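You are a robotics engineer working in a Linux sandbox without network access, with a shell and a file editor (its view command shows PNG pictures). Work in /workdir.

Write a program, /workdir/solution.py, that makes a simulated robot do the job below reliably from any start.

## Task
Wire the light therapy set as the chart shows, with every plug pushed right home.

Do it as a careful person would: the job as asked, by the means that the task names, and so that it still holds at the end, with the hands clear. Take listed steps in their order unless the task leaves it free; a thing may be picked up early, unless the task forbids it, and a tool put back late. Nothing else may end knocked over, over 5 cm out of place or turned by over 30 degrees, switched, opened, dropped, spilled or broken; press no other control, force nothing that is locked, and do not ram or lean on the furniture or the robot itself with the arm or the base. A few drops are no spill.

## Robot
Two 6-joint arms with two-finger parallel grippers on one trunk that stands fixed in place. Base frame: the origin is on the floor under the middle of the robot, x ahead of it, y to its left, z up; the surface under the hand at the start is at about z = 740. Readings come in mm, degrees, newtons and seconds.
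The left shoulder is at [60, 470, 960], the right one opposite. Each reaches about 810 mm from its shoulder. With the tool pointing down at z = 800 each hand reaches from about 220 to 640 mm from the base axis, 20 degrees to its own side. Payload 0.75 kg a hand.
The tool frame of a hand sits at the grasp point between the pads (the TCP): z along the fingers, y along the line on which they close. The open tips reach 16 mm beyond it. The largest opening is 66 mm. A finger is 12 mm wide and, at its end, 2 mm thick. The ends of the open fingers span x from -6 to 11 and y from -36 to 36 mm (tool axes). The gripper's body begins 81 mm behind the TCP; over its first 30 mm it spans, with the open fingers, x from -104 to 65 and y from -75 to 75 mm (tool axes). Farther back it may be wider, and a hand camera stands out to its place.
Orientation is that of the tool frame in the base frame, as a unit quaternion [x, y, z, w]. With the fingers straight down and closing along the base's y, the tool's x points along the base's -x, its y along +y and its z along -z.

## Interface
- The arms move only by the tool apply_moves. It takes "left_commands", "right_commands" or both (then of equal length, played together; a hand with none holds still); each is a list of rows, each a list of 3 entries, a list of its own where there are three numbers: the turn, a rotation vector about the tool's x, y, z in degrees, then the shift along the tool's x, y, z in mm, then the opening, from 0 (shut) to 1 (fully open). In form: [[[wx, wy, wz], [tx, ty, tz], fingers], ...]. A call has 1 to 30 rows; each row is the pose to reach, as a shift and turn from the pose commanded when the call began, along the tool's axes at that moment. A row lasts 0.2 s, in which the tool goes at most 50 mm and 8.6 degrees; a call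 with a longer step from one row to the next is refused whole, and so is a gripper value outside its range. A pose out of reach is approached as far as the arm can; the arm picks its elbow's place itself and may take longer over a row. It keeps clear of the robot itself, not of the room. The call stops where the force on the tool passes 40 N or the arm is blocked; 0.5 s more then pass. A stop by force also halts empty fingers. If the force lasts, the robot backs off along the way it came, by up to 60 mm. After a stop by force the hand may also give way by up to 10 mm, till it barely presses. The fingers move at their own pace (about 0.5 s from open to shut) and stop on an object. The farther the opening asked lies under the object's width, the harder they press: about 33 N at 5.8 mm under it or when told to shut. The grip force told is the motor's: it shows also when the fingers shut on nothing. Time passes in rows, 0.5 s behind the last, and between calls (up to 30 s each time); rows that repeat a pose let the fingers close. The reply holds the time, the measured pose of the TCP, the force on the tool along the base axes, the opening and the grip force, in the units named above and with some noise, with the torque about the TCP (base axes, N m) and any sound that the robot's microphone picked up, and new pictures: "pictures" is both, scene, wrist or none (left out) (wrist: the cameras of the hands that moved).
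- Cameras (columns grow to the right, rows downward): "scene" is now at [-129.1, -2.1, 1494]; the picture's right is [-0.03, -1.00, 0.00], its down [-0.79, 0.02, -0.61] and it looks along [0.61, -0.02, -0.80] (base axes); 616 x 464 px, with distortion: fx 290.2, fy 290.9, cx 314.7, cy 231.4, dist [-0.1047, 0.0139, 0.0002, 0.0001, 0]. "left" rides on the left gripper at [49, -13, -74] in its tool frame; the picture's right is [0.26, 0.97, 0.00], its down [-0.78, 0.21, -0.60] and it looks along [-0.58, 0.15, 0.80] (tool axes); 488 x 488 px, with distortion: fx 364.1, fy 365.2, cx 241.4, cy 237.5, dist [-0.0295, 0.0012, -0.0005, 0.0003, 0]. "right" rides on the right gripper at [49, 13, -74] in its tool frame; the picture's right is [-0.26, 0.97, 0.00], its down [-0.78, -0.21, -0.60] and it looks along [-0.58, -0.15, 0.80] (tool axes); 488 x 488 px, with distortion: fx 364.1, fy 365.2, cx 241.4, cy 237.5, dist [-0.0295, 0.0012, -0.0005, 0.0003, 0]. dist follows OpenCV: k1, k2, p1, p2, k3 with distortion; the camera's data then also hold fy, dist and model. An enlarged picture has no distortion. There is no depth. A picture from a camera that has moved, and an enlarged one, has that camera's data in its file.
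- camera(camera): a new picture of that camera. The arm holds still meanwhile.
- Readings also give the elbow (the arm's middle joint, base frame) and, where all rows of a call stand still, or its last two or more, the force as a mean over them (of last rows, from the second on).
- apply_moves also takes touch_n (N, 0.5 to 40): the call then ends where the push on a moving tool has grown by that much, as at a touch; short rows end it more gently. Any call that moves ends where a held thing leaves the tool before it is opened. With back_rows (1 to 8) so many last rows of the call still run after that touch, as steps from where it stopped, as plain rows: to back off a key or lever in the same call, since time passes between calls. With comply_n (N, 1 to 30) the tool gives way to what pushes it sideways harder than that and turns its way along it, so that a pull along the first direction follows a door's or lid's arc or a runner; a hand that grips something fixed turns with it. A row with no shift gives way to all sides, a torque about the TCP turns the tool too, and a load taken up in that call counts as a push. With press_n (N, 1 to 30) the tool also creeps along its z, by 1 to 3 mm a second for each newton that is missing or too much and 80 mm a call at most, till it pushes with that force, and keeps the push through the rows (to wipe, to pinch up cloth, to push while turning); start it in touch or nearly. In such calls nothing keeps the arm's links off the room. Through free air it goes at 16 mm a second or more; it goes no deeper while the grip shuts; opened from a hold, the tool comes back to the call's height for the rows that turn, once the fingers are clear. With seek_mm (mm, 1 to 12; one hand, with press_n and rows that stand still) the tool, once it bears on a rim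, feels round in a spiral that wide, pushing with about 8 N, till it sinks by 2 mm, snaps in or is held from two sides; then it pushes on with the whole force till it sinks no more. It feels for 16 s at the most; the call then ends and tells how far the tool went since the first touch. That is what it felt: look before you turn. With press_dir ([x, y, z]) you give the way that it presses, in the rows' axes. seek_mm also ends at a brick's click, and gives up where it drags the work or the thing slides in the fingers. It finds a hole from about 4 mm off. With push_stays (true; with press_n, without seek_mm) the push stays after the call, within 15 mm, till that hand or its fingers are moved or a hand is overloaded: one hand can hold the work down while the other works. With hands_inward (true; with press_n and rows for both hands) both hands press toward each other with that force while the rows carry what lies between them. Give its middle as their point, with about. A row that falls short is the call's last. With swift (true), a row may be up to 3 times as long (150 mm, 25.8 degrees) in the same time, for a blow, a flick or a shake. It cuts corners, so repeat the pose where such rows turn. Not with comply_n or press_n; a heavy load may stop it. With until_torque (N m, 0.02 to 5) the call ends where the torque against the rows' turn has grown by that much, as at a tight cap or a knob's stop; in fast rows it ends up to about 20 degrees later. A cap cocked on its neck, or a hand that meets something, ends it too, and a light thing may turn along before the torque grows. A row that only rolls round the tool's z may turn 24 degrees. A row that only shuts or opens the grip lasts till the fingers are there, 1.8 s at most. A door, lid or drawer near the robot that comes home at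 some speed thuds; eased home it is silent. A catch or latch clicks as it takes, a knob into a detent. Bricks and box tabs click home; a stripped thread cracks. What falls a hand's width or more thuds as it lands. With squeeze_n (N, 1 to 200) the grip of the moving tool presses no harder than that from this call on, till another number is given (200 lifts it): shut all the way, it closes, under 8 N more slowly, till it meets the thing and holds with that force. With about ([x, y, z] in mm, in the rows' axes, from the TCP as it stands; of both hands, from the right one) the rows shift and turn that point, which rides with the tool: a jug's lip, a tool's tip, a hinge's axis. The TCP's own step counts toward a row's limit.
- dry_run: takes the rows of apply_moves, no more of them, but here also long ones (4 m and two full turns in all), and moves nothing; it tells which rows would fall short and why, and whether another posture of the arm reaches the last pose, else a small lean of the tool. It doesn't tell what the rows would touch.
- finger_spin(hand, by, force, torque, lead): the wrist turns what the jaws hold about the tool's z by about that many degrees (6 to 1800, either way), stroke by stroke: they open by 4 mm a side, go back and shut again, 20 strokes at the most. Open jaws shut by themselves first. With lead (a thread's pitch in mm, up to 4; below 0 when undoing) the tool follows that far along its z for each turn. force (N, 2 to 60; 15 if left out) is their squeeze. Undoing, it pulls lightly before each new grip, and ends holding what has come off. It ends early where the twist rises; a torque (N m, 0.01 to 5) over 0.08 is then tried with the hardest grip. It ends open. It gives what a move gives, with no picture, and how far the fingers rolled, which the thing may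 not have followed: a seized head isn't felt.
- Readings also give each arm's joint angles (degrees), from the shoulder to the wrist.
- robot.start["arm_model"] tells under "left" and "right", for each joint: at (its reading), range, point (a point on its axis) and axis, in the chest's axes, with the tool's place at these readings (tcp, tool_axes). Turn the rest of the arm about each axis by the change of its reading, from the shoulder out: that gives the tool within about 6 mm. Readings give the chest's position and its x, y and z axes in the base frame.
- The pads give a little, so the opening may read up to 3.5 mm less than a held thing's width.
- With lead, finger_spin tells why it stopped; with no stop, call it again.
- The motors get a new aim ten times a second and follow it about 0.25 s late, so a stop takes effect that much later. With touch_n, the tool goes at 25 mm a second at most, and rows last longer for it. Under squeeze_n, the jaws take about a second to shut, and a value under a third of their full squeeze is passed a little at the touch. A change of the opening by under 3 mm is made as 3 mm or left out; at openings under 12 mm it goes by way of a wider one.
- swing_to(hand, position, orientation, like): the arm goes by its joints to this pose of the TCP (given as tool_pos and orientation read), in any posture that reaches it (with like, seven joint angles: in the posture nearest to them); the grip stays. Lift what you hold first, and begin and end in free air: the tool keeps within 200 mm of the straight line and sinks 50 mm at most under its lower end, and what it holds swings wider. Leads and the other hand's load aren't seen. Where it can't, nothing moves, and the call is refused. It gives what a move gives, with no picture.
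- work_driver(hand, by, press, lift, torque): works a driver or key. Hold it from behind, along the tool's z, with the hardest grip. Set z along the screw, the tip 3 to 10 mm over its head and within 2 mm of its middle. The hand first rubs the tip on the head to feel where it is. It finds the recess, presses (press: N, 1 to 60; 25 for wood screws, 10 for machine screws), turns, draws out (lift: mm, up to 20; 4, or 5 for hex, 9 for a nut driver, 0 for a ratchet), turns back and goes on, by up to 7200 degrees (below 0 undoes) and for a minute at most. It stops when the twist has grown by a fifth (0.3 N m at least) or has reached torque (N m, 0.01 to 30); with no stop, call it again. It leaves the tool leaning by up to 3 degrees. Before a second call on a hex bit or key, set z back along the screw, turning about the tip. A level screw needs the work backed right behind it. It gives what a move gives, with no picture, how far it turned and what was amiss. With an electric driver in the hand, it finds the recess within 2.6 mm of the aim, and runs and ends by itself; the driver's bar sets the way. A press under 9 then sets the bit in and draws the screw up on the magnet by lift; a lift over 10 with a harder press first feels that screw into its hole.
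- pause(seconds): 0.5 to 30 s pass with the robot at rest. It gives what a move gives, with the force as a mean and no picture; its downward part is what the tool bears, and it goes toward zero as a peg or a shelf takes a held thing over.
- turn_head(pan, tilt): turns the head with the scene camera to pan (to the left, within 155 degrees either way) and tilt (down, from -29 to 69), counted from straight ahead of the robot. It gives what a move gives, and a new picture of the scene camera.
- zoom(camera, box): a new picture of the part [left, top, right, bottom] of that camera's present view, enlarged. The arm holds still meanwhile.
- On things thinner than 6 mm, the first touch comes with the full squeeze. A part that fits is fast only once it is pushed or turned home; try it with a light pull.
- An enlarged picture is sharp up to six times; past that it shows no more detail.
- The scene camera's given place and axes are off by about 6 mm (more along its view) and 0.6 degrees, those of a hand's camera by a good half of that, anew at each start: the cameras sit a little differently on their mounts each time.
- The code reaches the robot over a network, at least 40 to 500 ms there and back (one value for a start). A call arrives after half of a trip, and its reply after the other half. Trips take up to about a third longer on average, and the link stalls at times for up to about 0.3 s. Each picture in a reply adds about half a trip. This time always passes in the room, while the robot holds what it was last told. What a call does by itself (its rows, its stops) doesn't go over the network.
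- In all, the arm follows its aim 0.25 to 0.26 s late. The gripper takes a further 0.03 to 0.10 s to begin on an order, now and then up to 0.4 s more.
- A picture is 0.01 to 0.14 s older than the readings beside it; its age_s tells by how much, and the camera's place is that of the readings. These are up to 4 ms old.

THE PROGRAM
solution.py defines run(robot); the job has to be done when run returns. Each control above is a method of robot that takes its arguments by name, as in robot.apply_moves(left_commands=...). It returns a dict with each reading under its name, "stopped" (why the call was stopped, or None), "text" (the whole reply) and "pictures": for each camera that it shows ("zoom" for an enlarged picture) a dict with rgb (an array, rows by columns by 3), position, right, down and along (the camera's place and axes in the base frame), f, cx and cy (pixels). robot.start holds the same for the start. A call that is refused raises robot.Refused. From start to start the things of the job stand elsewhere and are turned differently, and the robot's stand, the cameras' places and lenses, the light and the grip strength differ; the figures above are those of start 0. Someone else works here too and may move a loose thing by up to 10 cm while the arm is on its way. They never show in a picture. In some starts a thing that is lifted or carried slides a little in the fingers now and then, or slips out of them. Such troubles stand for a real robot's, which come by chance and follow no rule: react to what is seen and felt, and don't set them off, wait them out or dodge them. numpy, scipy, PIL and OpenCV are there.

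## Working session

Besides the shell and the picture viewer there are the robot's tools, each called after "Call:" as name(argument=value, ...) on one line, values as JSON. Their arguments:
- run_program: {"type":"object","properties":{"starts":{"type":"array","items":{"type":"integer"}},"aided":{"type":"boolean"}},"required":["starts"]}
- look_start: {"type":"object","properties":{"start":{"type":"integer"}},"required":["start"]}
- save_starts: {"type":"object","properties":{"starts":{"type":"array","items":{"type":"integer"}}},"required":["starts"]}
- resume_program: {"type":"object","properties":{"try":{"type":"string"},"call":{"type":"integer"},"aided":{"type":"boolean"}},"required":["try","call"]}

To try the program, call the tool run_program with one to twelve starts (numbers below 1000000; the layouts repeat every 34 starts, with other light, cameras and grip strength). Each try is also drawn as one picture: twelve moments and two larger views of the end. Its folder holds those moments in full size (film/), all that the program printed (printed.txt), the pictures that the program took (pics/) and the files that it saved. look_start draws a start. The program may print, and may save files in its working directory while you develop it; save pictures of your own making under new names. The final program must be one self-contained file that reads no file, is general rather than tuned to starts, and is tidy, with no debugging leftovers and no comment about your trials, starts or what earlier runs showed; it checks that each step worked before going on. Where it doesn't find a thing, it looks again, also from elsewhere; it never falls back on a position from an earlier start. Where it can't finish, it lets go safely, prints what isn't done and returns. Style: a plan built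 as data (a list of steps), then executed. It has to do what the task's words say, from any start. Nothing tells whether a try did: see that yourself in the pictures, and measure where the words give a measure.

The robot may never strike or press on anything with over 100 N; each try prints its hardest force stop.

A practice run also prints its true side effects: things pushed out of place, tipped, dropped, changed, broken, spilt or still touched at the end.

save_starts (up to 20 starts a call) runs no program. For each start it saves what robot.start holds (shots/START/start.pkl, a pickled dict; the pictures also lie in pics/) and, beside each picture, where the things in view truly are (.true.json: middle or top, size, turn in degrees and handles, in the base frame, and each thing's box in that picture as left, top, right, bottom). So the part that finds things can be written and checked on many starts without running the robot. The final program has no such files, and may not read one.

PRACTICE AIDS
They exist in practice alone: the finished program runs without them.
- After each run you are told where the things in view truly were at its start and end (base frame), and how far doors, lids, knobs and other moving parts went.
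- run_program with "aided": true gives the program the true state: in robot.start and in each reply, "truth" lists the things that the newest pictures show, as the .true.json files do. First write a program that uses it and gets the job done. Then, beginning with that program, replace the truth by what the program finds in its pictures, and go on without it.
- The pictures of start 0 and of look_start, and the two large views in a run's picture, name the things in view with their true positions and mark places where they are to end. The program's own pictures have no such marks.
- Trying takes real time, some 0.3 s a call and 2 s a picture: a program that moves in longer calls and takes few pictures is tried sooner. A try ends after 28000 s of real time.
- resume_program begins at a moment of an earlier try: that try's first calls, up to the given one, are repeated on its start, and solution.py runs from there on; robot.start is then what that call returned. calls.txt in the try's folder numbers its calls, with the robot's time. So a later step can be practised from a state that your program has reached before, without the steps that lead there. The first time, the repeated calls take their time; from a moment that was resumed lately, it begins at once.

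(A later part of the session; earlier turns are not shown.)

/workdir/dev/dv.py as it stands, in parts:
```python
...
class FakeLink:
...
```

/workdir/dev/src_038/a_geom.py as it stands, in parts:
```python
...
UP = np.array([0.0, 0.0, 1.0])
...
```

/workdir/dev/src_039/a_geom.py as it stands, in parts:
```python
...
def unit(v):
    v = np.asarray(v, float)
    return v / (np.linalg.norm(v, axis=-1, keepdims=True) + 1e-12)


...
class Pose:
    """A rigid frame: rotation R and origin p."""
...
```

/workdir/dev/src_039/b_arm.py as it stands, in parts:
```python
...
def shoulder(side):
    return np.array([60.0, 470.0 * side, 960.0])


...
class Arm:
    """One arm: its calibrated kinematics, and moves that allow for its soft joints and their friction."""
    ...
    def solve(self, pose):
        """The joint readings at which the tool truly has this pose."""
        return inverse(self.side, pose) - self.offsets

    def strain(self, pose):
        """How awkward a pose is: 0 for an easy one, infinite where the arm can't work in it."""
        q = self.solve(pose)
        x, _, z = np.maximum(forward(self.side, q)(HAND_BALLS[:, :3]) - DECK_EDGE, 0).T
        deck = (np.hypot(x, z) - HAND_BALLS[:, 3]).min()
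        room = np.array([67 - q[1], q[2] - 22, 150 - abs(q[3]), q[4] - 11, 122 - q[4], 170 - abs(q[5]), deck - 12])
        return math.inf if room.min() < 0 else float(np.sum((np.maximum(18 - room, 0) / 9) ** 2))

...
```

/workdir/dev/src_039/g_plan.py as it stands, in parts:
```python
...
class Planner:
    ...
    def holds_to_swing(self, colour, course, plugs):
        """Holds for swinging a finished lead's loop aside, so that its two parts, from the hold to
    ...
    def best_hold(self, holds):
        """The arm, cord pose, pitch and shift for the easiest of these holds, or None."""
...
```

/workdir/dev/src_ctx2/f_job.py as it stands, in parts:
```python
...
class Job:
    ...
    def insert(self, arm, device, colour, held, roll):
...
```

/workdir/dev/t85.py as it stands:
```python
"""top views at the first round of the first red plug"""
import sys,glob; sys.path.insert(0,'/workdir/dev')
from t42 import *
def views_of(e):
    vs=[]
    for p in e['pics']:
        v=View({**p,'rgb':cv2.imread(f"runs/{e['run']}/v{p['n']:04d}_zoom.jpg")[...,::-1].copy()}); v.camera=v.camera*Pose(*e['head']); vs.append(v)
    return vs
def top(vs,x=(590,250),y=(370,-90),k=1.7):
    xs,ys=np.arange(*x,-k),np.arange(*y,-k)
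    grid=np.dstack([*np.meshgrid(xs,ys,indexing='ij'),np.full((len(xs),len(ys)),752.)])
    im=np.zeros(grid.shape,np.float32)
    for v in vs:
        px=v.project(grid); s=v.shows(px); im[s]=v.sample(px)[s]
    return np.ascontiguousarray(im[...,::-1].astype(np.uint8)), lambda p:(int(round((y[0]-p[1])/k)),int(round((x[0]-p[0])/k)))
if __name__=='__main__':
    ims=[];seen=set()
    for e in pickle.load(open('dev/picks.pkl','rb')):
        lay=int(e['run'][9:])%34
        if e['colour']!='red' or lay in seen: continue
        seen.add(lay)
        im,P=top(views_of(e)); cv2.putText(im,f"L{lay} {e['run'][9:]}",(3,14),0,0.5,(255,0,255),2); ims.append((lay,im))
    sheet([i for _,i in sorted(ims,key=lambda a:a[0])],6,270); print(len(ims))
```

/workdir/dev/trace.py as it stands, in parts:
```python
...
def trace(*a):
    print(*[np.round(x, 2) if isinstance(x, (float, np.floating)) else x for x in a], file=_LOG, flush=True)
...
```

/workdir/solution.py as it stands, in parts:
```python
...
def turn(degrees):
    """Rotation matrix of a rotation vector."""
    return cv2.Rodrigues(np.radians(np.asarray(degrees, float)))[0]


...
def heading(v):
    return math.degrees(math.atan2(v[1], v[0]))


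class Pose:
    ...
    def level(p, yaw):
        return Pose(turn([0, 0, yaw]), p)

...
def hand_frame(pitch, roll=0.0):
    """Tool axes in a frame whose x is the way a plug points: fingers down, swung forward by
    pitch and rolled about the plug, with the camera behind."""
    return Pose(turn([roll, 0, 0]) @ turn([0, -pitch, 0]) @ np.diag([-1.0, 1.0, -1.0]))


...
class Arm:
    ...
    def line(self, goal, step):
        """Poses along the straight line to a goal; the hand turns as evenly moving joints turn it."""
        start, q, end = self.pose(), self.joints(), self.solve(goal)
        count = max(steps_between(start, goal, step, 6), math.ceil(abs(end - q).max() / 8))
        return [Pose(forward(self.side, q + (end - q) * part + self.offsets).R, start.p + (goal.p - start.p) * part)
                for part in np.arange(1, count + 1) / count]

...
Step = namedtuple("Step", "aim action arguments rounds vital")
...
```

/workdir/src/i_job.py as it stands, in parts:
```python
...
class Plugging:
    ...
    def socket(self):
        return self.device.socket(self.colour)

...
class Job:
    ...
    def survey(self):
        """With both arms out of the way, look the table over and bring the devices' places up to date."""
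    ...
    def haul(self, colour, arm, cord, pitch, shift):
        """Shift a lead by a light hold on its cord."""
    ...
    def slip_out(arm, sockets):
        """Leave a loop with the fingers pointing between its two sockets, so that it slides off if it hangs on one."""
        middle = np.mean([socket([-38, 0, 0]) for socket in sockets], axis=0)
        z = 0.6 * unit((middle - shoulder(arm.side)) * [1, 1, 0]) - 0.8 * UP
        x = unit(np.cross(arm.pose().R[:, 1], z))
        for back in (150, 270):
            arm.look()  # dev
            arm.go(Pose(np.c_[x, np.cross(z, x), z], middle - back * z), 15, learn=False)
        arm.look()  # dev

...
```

```bash
cd /workdir && cat > dev/t97.py <<'EOF'
from t87 import *
link=FakeLink(4); arm=Arm(link,'left')
for s,c in ((.6,.8),(.7,.71),(.77,.64)):
  for M in ([505,170,770],[515,190,770],[480,110,770],[485,20,770],[540,200,770]):
    middle=np.array(M,float); z = s * unit((middle - shoulder(1)) * [1, 1, 0]) - c * UP; z=unit(z); x = unit(np.cross([0,1,0], z))
    print(s,M,[(arm.solve(P).round(),round(arm.strain(P),1)) for P in (Pose(np.c_[x, np.cross(z, x), z], middle - back * z) for back in (150,270))])
EOF
python3 dev/t97.py
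```

```text
0.6 [505, 170, 770] [(array([ 34.,   8., 123.,   0.,  12.,  28.]), 3.7), (array([ 34., -15., 129.,   0.,  30.,  28.]), 0.0)]
0.6 [515, 190, 770] [(array([ 32.,   8., 124.,   0.,  12.,  26.]), 3.8), (array([ 32., -16., 129.,  -0.,  30.,  26.]), 0.0)]
0.6 [480, 110, 770] [(array([ 41.,  11., 120.,  -0.,  13.,  34.]), 3.2), (array([ 41., -12., 126.,  -0.,  30.,  34.]), 0.0)]
0.6 [485, 20, 770] [(array([ 47.,  21., 104.,   0.,  19.,  40.]), 1.3), (array([ 47.,  -0., 112.,   0.,  31.,  40.]), 0.0)]
0.6 [540, 200, 770] [(array([ 29.,  10., 120.,   0.,  13.,  24.]), 3.3), (array([ 29., -12., 126.,   0.,  30.,  24.]), 0.0)]
0.7 [505, 170, 770] [(array([  34.,    8.,  133., -180.,    5., -154.]), inf), (array([ 34., -20., 142.,   0.,  14.,  26.]), 2.9)]
0.7 [515, 190, 770] [(array([  32.,    7.,  133., -180.,    5., -156.]), inf), (array([ 32., -21., 143.,  -0.,  14.,  24.]), 2.8)]
0.7 [480, 110, 770] [(array([  41.,   10.,  129., -180.,    4., -149.]), inf), (array([ 41., -17., 139.,  -0.,  13.,  31.]), 3.1)]
0.7 [485, 20, 770] [(array([ 47.,  19., 114.,   0.,   2.,  37.]), inf), (array([ 47.,  -5., 127.,   0.,  13.,  37.]), 3.0)]
0.7 [540, 200, 770] [(array([  29.,    9.,  130., -180.,    4., -158.]), inf), (array([ 29., -18., 140.,  -0.,  13.,  22.]), 3.0)]
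0.77 [505, 170, 770] [(array([  34.,    9.,  138., -180.,   18., -157.]), inf), (array([ 34., -22., 151.,   0.,   0.,  23.]), inf)]
0.77 [515, 190, 770] [(array([  32.,    9.,  139., -180.,   18., -159.]), inf), (array([ 32., -23., 152.,  -0.,   1.,  21.]), inf)]
0.77 [480, 110, 770] [(array([  41.,   11.,  135.,  180.,   16., -151.]), inf), (array([  41.,  -18.,  148.,  180.,    0., -151.]), inf)]
0.77 [485, 20, 770] [(array([  47.,   19.,  120.,  180.,   10., -146.]), inf), (array([  47.,   -6.,  136.,  180.,    1., -146.]), inf)]
0.77 [540, 200, 770] [(array([  29.,   11.,  136., -180.,   17., -160.]), inf), (array([  29.,  -19.,  149., -180.,    0., -160.]), inf)]
```

```bash
cd /workdir && python3 - <<'EOF'
def sub(path,a,b):
    s=open(path).read(); assert s.count(a)==1,(path,a,s.count(a)); open(path,'w').write(s.replace(a,b))
sub('src/i_job.py','z = 0.6 * unit((middle - shoulder(arm.side)) * [1, 1, 0]) - 0.8 * UP','z = turn([0, 0, heading(middle - shoulder(arm.side))]) @ hand_frame(30).R[:, 2]')
sub('src/i_job.py','for back in (150, 270):','for back in (155, 265):')
EOF
cat > dev/stress.py <<'EOF'

def stress(job):
    job.survey(); trace("STRESS")
    course = job.bench.course("blue")
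    if course is not None:
        plugs = [Pose.level([340, job.bench.devices["controller"].socket("blue").p[1] + 10, 756], -90)]
        hold = job.planner.best_hold(job.planner.holds_to_swing("blue", course, plugs))
        if hold: job.haul("blue", *hold)
    job.survey()
    return True
def resume(job, plan):
    return plan + [Step("hands clear", stress, (), 1, False)] * 2 + plan[-1:]
EOF
sh dev/build.sh dev/stress.py; python3 dev/names.py solution.py | head -2; rm -rf dev/src_040; cp -r src dev/src_040
python3 - <<'EOF'
import sys; sys.path.insert(0,'/workdir/dev')
from t87 import *
class A(Arm):
    def go(s,g,step,**k): print(s.solve(g).round(),g.p.round(),np.linalg.det(g.R).round(3),len(s.line(g,step)))
    def look(s): pass
Job.slip_out(A(FakeLink(4),'left'),[Pose.level([530,80,770],0),Pose.level([560,258,770],-9)])
EOF
```

```text
undefined set()
unused {'run'} set()
[ 34.  10. 114.  -0.  26.  30.] [443. 215. 904.] 1.0 12
[ 34.  -8. 116.  -0.  42.  30.] [397. 245. 999.] 1.0 7
```

Call:
run_program(starts=[100,292,83,85,286,67,93,75,62,53,92,72], aided=true)

```text
start 100: the program ran to its end; ended at 1092 s after 690 calls; force stops 0; side effects: none; picture: runs/040_start100/film.png
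truly, at the start (base frame, mm): red lead middle [322.0, 101.0, 752.0]; red plug middle [302.0, -43.0, 756.0], turned -55.0 degrees; red plug middle [343.0, -42.0, 756.0], turned -5.0 degrees; yellow lead middle [324.0, -286.0, 752.0]; yellow plug middle [302.0, -151.0, 756.0], turned -174.0 degrees; yellow plug middle [344.0, -150.0, 756.0], turned -166.0 degrees; black lead middle [406.0, 102.0, 752.0]; black plug middle [386.0, -32.0, 756.0], turned -30.0 degrees; black plug middle [428.0, -31.0, 756.0], turned -92.0 degrees; blue lead middle [408.0, -286.0, 752.0]; blue plug middle [386.0, -142.0, 756.0], turned -5.0 degrees; blue plug middle [428.0, -142.0, 756.0], turned -172.0 degrees; session timer middle [602.0, -445.0, 782.0], turned -96.0 degrees; red light panel middle [593.0, -302.0, 813.0], turned -96.0 degrees; blue light panel middle [562.0, 116.0, 813.0], turned -82.0 degrees; lead board middle [365.0, -92.0, 744.0], turned -90.0 degrees
truly, at the end (base frame, mm): red lead middle [396.0, -248.0, 757.0]; red plug middle [547.0, -298.0, 770.0], turned 76.0 degrees; red plug middle [526.0, -178.0, 770.0], turned -91.0 degrees; yellow lead middle [484.0, -286.0, 761.0]; yellow plug middle [518.0, -126.0, 770.0], turned -92.0 degrees; yellow plug middle [549.0, -439.0, 770.0], turned -98.0 degrees; black lead middle [397.0, 118.0, 758.0]; black plug middle [516.0, -22.0, 770.0], turned 87.0 degrees; black plug middle [507.0, 252.0, 770.0], turned 90.0 degrees; blue lead middle [398.0, 41.0, 761.0]; blue plug middle [516.0, 110.0, 770.0], turned 100.0 degrees; blue plug middle [526.0, -74.0, 770.0], turned -91.0 degrees; power pack middle [567.0, 276.0, 771.0], turned -69.0 degrees; lead board middle [383.0, -106.0, 744.0], turned -92.0 degrees;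 red light panel middle [593.0, -302.0, 813.0], turned -96.0 degrees; session timer middle [604.0, -445.0, 782.0], turned -96.0 degrees
All eight plugs are home.

start 292: the program ran to its end; ended at 1171 s after 671 calls; force stops 0; side effects: none; picture: runs/040_start292/film.png
truly, at the start (base frame, mm): red lead middle [316.0, 232.0, 752.0]; red plug middle [300.0, 88.0, 756.0], turned -54.0 degrees; red plug middle [342.0, 89.0, 756.0], turned -4.0 degrees; yellow lead middle [330.0, -155.0, 752.0]; yellow plug middle [304.0, -20.0, 756.0], turned -173.0 degrees; yellow plug middle [346.0, -19.0, 756.0], turned -164.0 degrees; black lead middle [400.0, 236.0, 752.0]; black plug middle [383.0, 101.0, 756.0], turned -28.0 degrees; black plug middle [425.0, 103.0, 756.0], turned -90.0 degrees; blue lead middle [413.0, -152.0, 752.0]; blue plug middle [388.0, -9.0, 756.0], turned -3.0 degrees; blue plug middle [429.0, -8.0, 756.0], turned -171.0 degrees; lead board middle [365.0, 40.0, 744.0], turned -88.0 degrees; blue light panel middle [578.0, 222.0, 813.0], turned -85.0 degrees; light controller middle [585.0, 16.0, 782.0], turned -82.0 degrees
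truly, at the end (base frame, mm): red lead middle [401.0, -158.0, 757.0]; red plug middle [546.0, -211.0, 770.0], turned -83.0 degrees; red plug middle [533.0, -70.0, 770.0], turned 94.0 degrees; yellow lead middle [498.0, -180.0, 754.0]; yellow plug middle [518.0, -20.0, 770.0], turned -82.0 degrees; yellow plug middle [562.0, -325.0, 770.0], turned -106.0 degrees; black lead middle [438.0, 218.0, 759.0]; black plug middle [500.0, 83.0, 770.0], turned -78.0 degrees; black plug middle [586.0, 347.0, 770.0], turned -58.0 degrees; blue lead middle [432.0, 178.0, 758.0]; blue plug middle [532.0, 218.0, 770.0], turned 96.0 degrees; blue plug middle [518.0, 33.0, 770.0], turned -82.0 degrees
All eight plugs are home.

start 83: the program ran to its end; ended at 1343 s after 668 calls; force stops 0; side effects: none; picture: runs/040_start83/film.png
truly, at the start (base frame, mm): red lead middle [324.0, 235.0, 752.0]; red plug middle [302.0, 92.0, 756.0], turned -56.0 degrees; red plug middle [344.0, 92.0, 756.0], turned -6.0 degrees; yellow lead middle [321.0, -152.0, 752.0]; yellow plug middle [301.0, -16.0, 756.0], turned -175.0 degrees; yellow plug middle [343.0, -17.0, 756.0], turned -167.0 degrees; black lead middle [408.0, 235.0, 752.0]; black plug middle [386.0, 101.0, 756.0], turned -31.0 degrees; black plug middle [428.0, 101.0, 756.0], turned -93.0 degrees; blue lead middle [405.0, -153.0, 752.0]; blue plug middle [385.0, -9.0, 756.0], turned -6.0 degrees; blue plug middle [427.0, -9.0, 756.0], turned -173.0 degrees; lead board middle [364.0, 41.0, 744.0], turned -90.0 degrees; blue light panel middle [562.0, 203.0, 813.0], turned -75.0 degrees; light controller middle [576.0, 2.0, 782.0], turned -93.0 degrees; red light panel middle [575.0, -200.0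, 813.0], turned -72.0 degrees
truly, at the end (base frame, mm): red lead middle [384.0, -167.0, 756.0]; red plug middle [531.0, -214.0, 770.0], turned 103.0 degrees; red plug middle [509.0, -73.0, 770.0], turned 87.0 degrees; yellow lead middle [485.0, -203.0, 756.0]; yellow plug middle [503.0, -21.0, 770.0], turned -93.0 degrees; yellow plug middle [565.0, -345.0, 770.0], turned -98.0 degrees; black lead middle [413.0, 228.0, 756.0]; black plug middle [506.0, 84.0, 770.0], turned 76.0 degrees; black plug middle [548.0, 354.0, 770.0], turned -82.0 degrees; blue lead middle [409.0, 161.0, 763.0]; blue plug middle [517.0, 191.0, 770.0], turned 107.0 degrees; blue plug middle [514.0, 31.0, 770.0], turned -100.0 degrees; blue light panel middle [562.0, 203.0, 813.0], turned -75.0 degrees
All eight plugs are home.

start 85: the program ran to its end; ended at 1332 s after 734 calls; force stops 0; side effects: none; picture: runs/040_start85/film.png
truly, at the start (base frame, mm): red lead middle [332.0, 206.0, 752.0]; red plug middle [304.0, 63.0, 756.0], turned -58.0 degrees; red plug middle [346.0, 61.0, 756.0], turned -8.0 degrees; yellow lead middle [315.0, -181.0, 752.0]; yellow plug middle [300.0, -45.0, 756.0], turned -177.0 degrees; yellow plug middle [342.0, -47.0, 756.0], turned -168.0 degrees; black lead middle [416.0, 203.0, 752.0]; black plug middle [389.0, 70.0, 756.0], turned -33.0 degrees; black plug middle [431.0, 68.0, 756.0], turned -95.0 degrees; blue lead middle [399.0, -185.0, 752.0]; blue plug middle [384.0, -40.0, 756.0], turned -8.0 degrees; blue plug middle [426.0, -42.0, 756.0], turned -175.0 degrees; lead board middle [365.0, 11.0, 744.0], turned -92.0 degrees; blue light panel middle [564.0, 213.0, 813.0], turned -88.0 degrees; red light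 panel middle [579.0, -195.0, 813.0], turned -69.0 degrees; light controller middle [582.0, 14.0, 782.0], turned -82.0 degrees
truly, at the end (base frame, mm): red lead middle [399.0, -174.0, 757.0]; red plug middle [536.0, -212.0, 770.0], turned -66.0 degrees; red plug middle [529.0, -72.0, 770.0], turned -80.0 degrees; yellow lead middle [495.0, -195.0, 756.0]; yellow plug middle [514.0, -22.0, 770.0], turned -85.0 degrees; yellow plug middle [555.0, -344.0, 770.0], turned -92.0 degrees; black lead middle [428.0, 225.0, 756.0]; black plug middle [497.0, 82.0, 770.0], turned -79.0 degrees; black plug middle [577.0, 357.0, 770.0], turned -73.0 degrees; blue lead middle [427.0, 180.0, 760.0]; blue plug middle [517.0, 212.0, 770.0], turned 92.0 degrees; blue plug middle [515.0, 31.0, 770.0], turned -83.0 degrees; blue light panel middle [564.0, 213.0, 813.0], turned -89.0 degrees; session timer middle [610.0, -344.0, 782.0], turned -90.0 degrees
All eight plugs are home.

start 286: the program ran to its end; ended at 1304 s after 710 calls; force stops 0; side effects: none; picture: runs/040_start286/film.png
truly, at the start (base frame, mm): red lead middle [314.0, 169.0, 752.0]; red plug middle [295.0, 25.0, 756.0], turned -55.0 degrees; red plug middle [337.0, 25.0, 756.0], turned -5.0 degrees; yellow lead middle [320.0, -219.0, 752.0]; yellow plug middle [297.0, -84.0, 756.0], turned -174.0 degrees; yellow plug middle [339.0, -83.0, 756.0], turned -165.0 degrees; black lead middle [398.0, 170.0, 752.0]; black plug middle [379.0, 36.0, 756.0], turned -29.0 degrees; black plug middle [421.0, 37.0, 756.0], turned -91.0 degrees; blue lead middle [404.0, -217.0, 752.0]; blue plug middle [381.0, -74.0, 756.0], turned -5.0 degrees; blue plug middle [423.0, -73.0, 756.0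], turned -172.0 degrees; lead board middle [359.0, -24.0, 744.0], turned -89.0 degrees; red light panel middle [584.0, -202.0, 813.0], turned -86.0 degrees; light controller middle [569.0, -6.0, 782.0], turned -93.0 degrees; blue light panel middle [562.0, 199.0, 813.0], turned -78.0 degrees
truly, at the end (base frame, mm): red lead middle [381.0, -163.0, 757.0]; red plug middle [537.0, -207.0, 770.0], turned 95.0 degrees; red plug middle [502.0, -80.0, 770.0], turned 86.0 degrees; yellow lead middle [431.0, -189.0, 757.0]; yellow plug middle [496.0, -28.0, 770.0], turned -94.0 degrees; yellow plug middle [573.0, -341.0, 770.0], turned -104.0 degrees; black lead middle [381.0, 204.0, 756.0]; black plug middle [499.0, 76.0, 770.0], turned 64.0 degrees; black plug middle [500.0, 329.0, 770.0], turned -71.0 degrees; blue lead middle [396.0, 151.0, 758.0]; blue plug middle [516.0, 190.0, 770.0], turned 105.0 degrees; blue plug middle [507.0, 24.0, 770.0], turned 88.0 degrees; power pack middle [562.0, 345.0, 771.0], turned -76.0 degrees; blue light panel middle [562.0, 199.0, 813.0], turned -78.0 degrees
All eight plugs are home.

start 67: the program ran to its end; ended at 1250 s after 679 calls; force stops 0; side effects: none; picture: runs/040_start67/film.png
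truly, at the start (base frame, mm): red lead middle [340.0, 205.0, 752.0]; red plug middle [308.0, 63.0, 756.0], turned -60.0 degrees; red plug middle [349.0, 60.0, 756.0], turned -10.0 degrees; yellow lead middle [309.0, -182.0, 752.0]; yellow plug middle [299.0, -45.0, 756.0], turned -179.0 degrees; yellow plug middle [341.0, -48.0, 756.0], turned -171.0 degrees; black lead middle [424.0, 198.0, 752.0]; black plug middle [392.0, 67.0, 756.0], turned -35.0 degrees; black plug middle [434.0, 63.0, 756.0], turned -97.0 degrees; blue lead middle [393.0, -188.0, 752.0]; blue plug middle [384.0, -43.0, 756.0], turned -10.0 degrees; blue plug middle [425.0, -47.0, 756.0], turned -177.0 degrees; lead board middle [367.0, 8.0, 744.0], turned -95.0 degrees; light controller middle [573.0, 13.0, 782.0], turned -86.0 degrees; blue light panel middle [592.0, 206.0, 813.0], turned -77.0 degrees
truly, at the end (base frame, mm): red lead middle [392.0, -132.0, 756.0]; red plug middle [543.0, -170.0, 770.0], turned 69.0 degrees; red plug middle [514.0, -70.0, 770.0], turned 94.0 degrees; yellow lead middle [485.0, -201.0, 757.0]; yellow plug middle [503.0, -19.0, 770.0], turned -86.0 degrees; yellow plug middle [569.0, -340.0, 770.0], turned -92.0 degrees; black lead middle [403.0, 230.0, 756.0]; black plug middle [493.0, 86.0, 770.0], turned -82.0 degrees; black plug middle [536.0, 368.0, 770.0], turned -2.0 degrees; blue lead middle [411.0, 154.0, 760.0]; blue plug middle [546.0, 196.0, 770.0], turned 103.0 degrees; blue plug middle [507.0, 34.0, 770.0], turned -87.0 degrees; power pack middle [594.0, 396.0, 771.0], turned -64.0 degrees
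All eight plugs are home.

start 93: the program ran to its end; ended at 1049 s after 664 calls; force stops 0; side effects: none; picture: runs/040_start93/film.png
truly, at the start (base frame, mm): red lead middle [323.0, 244.0, 752.0]; red plug middle [302.0, 100.0, 756.0], turned -76.0 degrees; red plug middle [344.0, 100.0, 756.0], turned -6.0 degrees; yellow lead middle [323.0, -144.0, 752.0]; yellow plug middle [302.0, -8.0, 756.0], turned -174.0 degrees; yellow plug middle [344.0, -8.0, 756.0], turned -167.0 degrees; black lead middle [407.0, 244.0, 752.0]; black plug middle [386.0, 110.0, 756.0], turned -31.0 degrees; black plug middle [428.0, 110.0, 756.0], turned -110.0 degrees; blue lead middle [407.0, -144.0, 752.0]; blue plug middle [386.0, 0.0, 756.0], turned -5.0 degrees; blue plug middle [428.0, 0.0, 756.0], turned -172.0 degrees; lead board middle [365.0, 50.0, 744.0], turned -90.0 degrees; red light panel middle [571.0, -146.0, 813.0], turned -85.0 degrees; light controller middle [577.0, 60.0, 782.0], turned -76.0 degrees; session timer middle [575.0, -320.0, 782.0], turned -94.0 degrees
truly, at the end (base frame, mm): red lead middle [389.0, -102.0, 757.0]; red plug middle [524.0, -150.0, 770.0], turned 93.0 degrees; red plug middle [534.0, -32.0, 770.0], turned -76.0 degrees; yellow lead middle [484.0, -166.0, 756.0]; yellow plug middle [513.0, 16.0, 770.0], turned -79.0 degrees; yellow plug middle [521.0, -317.0, 770.0], turned 90.0 degrees; black lead middle [400.0, 249.0, 756.0]; black plug middle [485.0, 117.0, 770.0], turned -74.0 degrees; black plug middle [535.0, 390.0, 770.0], turned -68.0 degrees; blue lead middle [397.0, 180.0, 760.0]; blue plug middle [518.0, 247.0, 770.0], turned 119.0 degrees; blue plug middle [508.0, 69.0, 770.0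], turned -76.0 degrees; blue light panel middle [559.0, 268.0, 813.0], turned -63.0 degrees; session timer middle [575.0, -320.0, 782.0], turned -94.0 degrees; power pack middle [595.0, 412.0, 771.0], turned -70.0 degrees
All eight plugs are home.

start 75: the program ran to its end; ended at 1025 s after 656 calls; force stops 0; side effects: none; picture: runs/040_start75/film.png
truly, at the start (base frame, mm): red lead middle [308.0, 234.0, 752.0]; red plug middle [294.0, 90.0, 756.0], turned -53.0 degrees; red plug middle [336.0, 92.0, 756.0], turned -3.0 degrees; yellow lead middle [328.0, -153.0, 752.0]; yellow plug middle [300.0, -18.0, 756.0], turned -172.0 degrees; yellow plug middle [342.0, -16.0, 756.0], turned -163.0 degrees; black lead middle [391.0, 239.0, 752.0]; black plug middle [377.0, 104.0, 756.0], turned -27.0 degrees; black plug middle [419.0, 106.0, 756.0], turned -89.0 degrees; blue lead middle [412.0, -148.0, 752.0]; blue plug middle [383.0, -6.0, 756.0], turned -3.0 degrees; blue plug middle [425.0, -4.0, 756.0], turned -170.0 degrees; lead board middle [360.0, 43.0, 744.0], turned -87.0 degrees; blue light panel middle [583.0, 204.0, 813.0], turned -76.0 degrees; red light panel middle [578.0, -205.0, 813.0], turned -88.0 degrees; light controller middle [584.0, -4.0, 782.0], turned -96.0 degrees
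truly, at the end (base frame, mm): red lead middle [383.0, -149.0, 756.0]; red plug middle [532.0, -207.0, 770.0], turned -86.0 degrees; red plug middle [512.0, -75.0, 770.0], turned 82.0 degrees; yellow lead middle [485.0, -176.0, 760.0]; yellow plug middle [510.0, -23.0, 770.0], turned -96.0 degrees; yellow plug middle [565.0, -333.0, 770.0], turned -110.0 degrees; black lead middle [427.0, 211.0, 756.0]; black plug middle [518.0, 81.0, 770.0], turned -86.0 degrees; black plug middle [569.0, 325.0, 770.0], turned -68.0 degrees; blue lead middle [421.0, 165.0, 758.0]; blue plug middle [538.0, 193.0, 770.0], turned 104.0 degrees; blue plug middle [523.0, 28.0, 770.0], turned 84.0 degrees
All eight plugs are home.

start 62: the program ran to its end; ended at 1071 s after 659 calls; force stops 0; side effects: none; picture: runs/040_start62/film.png
truly, at the start (base frame, mm): red lead middle [323.0, 223.0, 752.0]; red plug middle [302.0, 79.0, 756.0], turned -56.0 degrees; red plug middle [344.0, 79.0, 756.0], turned -6.0 degrees; yellow lead middle [324.0, -165.0, 752.0]; yellow plug middle [302.0, -29.0, 756.0], turned -175.0 degrees; yellow plug middle [345.0, -29.0, 756.0], turned -166.0 degrees; black lead middle [407.0, 223.0, 752.0]; black plug middle [386.0, 89.0, 756.0], turned -30.0 degrees; black plug middle [428.0, 89.0, 756.0], turned -92.0 degrees; blue lead middle [407.0, -165.0, 752.0]; blue plug middle [387.0, -21.0, 756.0], turned -5.0 degrees; blue plug middle [428.0, -21.0, 756.0], turned -173.0 degrees; lead board middle [366.0, 29.0, 744.0], turned -90.0 degrees; red light panel middle [573.0, -210.0, 813.0], turned -90.0 degrees; light controller middle [575.0, -15.0, 782.0], turned -100.0 degrees; blue light panel middle [591.0, 206.0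, 813.0], turned -76.0 degrees
truly, at the end (base frame, mm): red lead middle [374.0, -157.0, 756.0]; red plug middle [526.0, -211.0, 770.0], turned 81.0 degrees; red plug middle [499.0, -82.0, 770.0], turned -97.0 degrees; yellow lead middle [476.0, -206.0, 759.0]; yellow plug middle [499.0, -29.0, 770.0], turned -99.0 degrees; yellow plug middle [553.0, -361.0, 770.0], turned -102.0 degrees; black lead middle [418.0, 211.0, 756.0]; black plug middle [515.0, 74.0, 770.0], turned -93.0 degrees; black plug middle [556.0, 327.0, 770.0], turned -81.0 degrees; blue lead middle [449.0, 176.0, 764.0]; blue plug middle [545.0, 195.0, 770.0], turned 104.0 degrees; blue plug middle [516.0, 21.0, 770.0], turned 83.0 degrees; session timer middle [607.0, -370.0, 782.0], turned -99.0 degrees
All eight plugs are home.

start 53: the program ran to its end; ended at 1013 s after 654 calls; force stops 0; side effects: none; picture: runs/040_start53/film.png
truly, at the start (base frame, mm): red lead middle [322.0, 167.0, 752.0]; red plug middle [299.0, 23.0, 756.0], turned -56.0 degrees; red plug middle [341.0, 23.0, 756.0], turned -6.0 degrees; yellow lead middle [318.0, -221.0, 752.0]; yellow plug middle [298.0, -85.0, 756.0], turned -175.0 degrees; yellow plug middle [340.0, -85.0, 756.0], turned -167.0 degrees; black lead middle [406.0, 166.0, 752.0]; black plug middle [383.0, 32.0, 756.0], turned -31.0 degrees; black plug middle [425.0, 32.0, 756.0], turned -93.0 degrees; blue lead middle [401.0, -222.0, 752.0]; blue plug middle [382.0, -78.0, 756.0], turned -6.0 degrees; blue plug middle [424.0, -78.0, 756.0], turned -173.0 degrees; lead board middle [361.0, -28.0, 744.0], turned -91.0 degrees; red light panel middle [580.0, -255.0, 813.0], turned -122.0 degrees; blue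 light panel middle [594.0, 153.0, 813.0], turned -82.0 degrees; light controller middle [590.0, -49.0, 782.0], turned -84.0 degrees
truly, at the end (base frame, mm): red lead middle [403.0, -193.0, 757.0]; red plug middle [540.0, -231.0, 770.0], turned 58.0 degrees; red plug middle [535.0, -133.0, 770.0], turned -84.0 degrees; yellow lead middle [495.0, -248.0, 762.0]; yellow plug middle [521.0, -82.0, 770.0], turned -85.0 degrees; yellow plug middle [545.0, -410.0, 770.0], turned -110.0 degrees; black lead middle [395.0, 162.0, 756.0]; black plug middle [509.0, 21.0, 770.0], turned -82.0 degrees; black plug middle [506.0, 286.0, 770.0], turned 84.0 degrees; blue lead middle [423.0, 83.0, 758.0]; blue plug middle [547.0, 148.0, 770.0], turned 99.0 degrees; blue plug middle [524.0, -29.0, 770.0], turned 98.0 degrees; power pack middle [570.0, 281.0, 771.0], turned -95.0 degrees; session timer middle [597.0, -428.0, 782.0], turned -109.0 degrees; red light panel middle [580.0, -255.0, 813.0], turned -122.0 degrees
All eight plugs are home.

start 92: the program ran to its end; ended at 1163 s after 654 calls; force stops 0; side effects: none; picture: runs/040_start92/film.png
truly, at the start (base frame, mm): red lead middle [322.0, 214.0, 752.0]; red plug middle [297.0, 70.0, 756.0], turned -57.0 degrees; red plug middle [339.0, 69.0, 756.0], turned -7.0 degrees; yellow lead middle [312.0, -174.0, 752.0]; yellow plug middle [294.0, -38.0, 756.0], turned -176.0 degrees; yellow plug middle [336.0, -39.0, 756.0], turned -168.0 degrees; black lead middle [406.0, 212.0, 752.0]; black plug middle [381.0, 78.0, 756.0], turned -32.0 degrees; black plug middle [423.0, 77.0, 756.0], turned -94.0 degrees; blue lead middle [395.0, -176.0, 752.0]; blue plug middle [378.0, -32.0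, 756.0], turned -7.0 degrees; blue plug middle [420.0, -33.0, 756.0], turned -174.0 degrees; lead board middle [358.0, 19.0, 744.0], turned -91.0 degrees; light controller middle [582.0, 5.0, 782.0], turned -84.0 degrees; blue light panel middle [615.0, 208.0, 813.0], turned -82.0 degrees; power pack middle [563.0, 352.0, 771.0], turned -65.0 degrees
truly, at the end (base frame, mm): red lead middle [413.0, -160.0, 758.0]; red plug middle [567.0, -208.0, 770.0], turned 64.0 degrees; red plug middle [527.0, -80.0, 770.0], turned 97.0 degrees; yellow lead middle [476.0, -209.0, 759.0]; yellow plug middle [513.0, -29.0, 770.0], turned -84.0 degrees; yellow plug middle [530.0, -369.0, 770.0], turned -87.0 degrees; black lead middle [385.0, 188.0, 756.0]; black plug middle [499.0, 75.0, 770.0], turned -81.0 degrees; black plug middle [505.0, 325.0, 770.0], turned 48.0 degrees; blue lead middle [419.0, 142.0, 768.0]; blue plug middle [570.0, 200.0, 770.0], turned 100.0 degrees; blue plug middle [515.0, 24.0, 770.0], turned 97.0 degrees; power pack middle [563.0, 352.0, 771.0], turned -65.0 degrees; session timer middle [585.0, -366.0, 782.0], turned -87.0 degrees
All eight plugs are home.

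start 72: the program ran to its end; ended at 1285 s after 671 calls; force stops 0; side effects: none; picture: runs/040_start72/film.png
truly, at the start (base frame, mm): red lead middle [318.0, 282.0, 752.0]; red plug middle [296.0, 138.0, 756.0], turned -56.0 degrees; red plug middle [337.0, 138.0, 756.0], turned -6.0 degrees; yellow lead middle [314.0, -106.0, 752.0]; yellow plug middle [294.0, 30.0, 756.0], turned -175.0 degrees; yellow plug middle [336.0, 30.0, 756.0], turned -167.0 degrees; black lead middle [402.0, 281.0, 752.0]; black plug middle [380.0, 147.0, 756.0], turned -31.0 degrees; black plug middle [422.0, 147.0, 756.0], turned -93.0 degrees; blue lead middle [398.0, -107.0, 752.0]; blue plug middle [379.0, 37.0, 756.0], turned -6.0 degrees; blue plug middle [420.0, 37.0, 756.0], turned -173.0 degrees; lead board middle [358.0, 87.0, 744.0], turned -91.0 degrees; red light panel middle [567.0, -134.0, 813.0], turned -102.0 degrees; light controller middle [586.0, 55.0, 782.0], turned -89.0 degrees; blue light panel middle [599.0, 250.0, 813.0], turned -99.0 degrees
truly, at the end (base frame, mm): red lead middle [381.0, -70.0, 757.0]; red plug middle [522.0, -124.0, 770.0], turned 76.0 degrees; red plug middle [524.0, -24.0, 770.0], turned 85.0 degrees; yellow lead middle [486.0, -128.0, 754.0]; yellow plug middle [515.0, 28.0, 770.0], turned 93.0 degrees; yellow plug middle [535.0, -274.0, 770.0], turned -102.0 degrees; black lead middle [432.0, 276.0, 756.0]; black plug middle [511.0, 133.0, 770.0], turned -84.0 degrees; black plug middle [575.0, 411.0, 769.0], turned -60.0 degrees; blue lead middle [445.0, 230.0, 756.0]; blue plug middle [553.0, 258.0, 770.0], turned -103.0 degrees; blue plug middle [522.0, 81.0, 770.0], turned -98.0 degrees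; lead board middle [358.0, 87.0, 744.0], turned -91.0 degrees; session timer middle [588.0, -285.0, 782.0], turned -102.0 degrees
All eight plugs are home.
```

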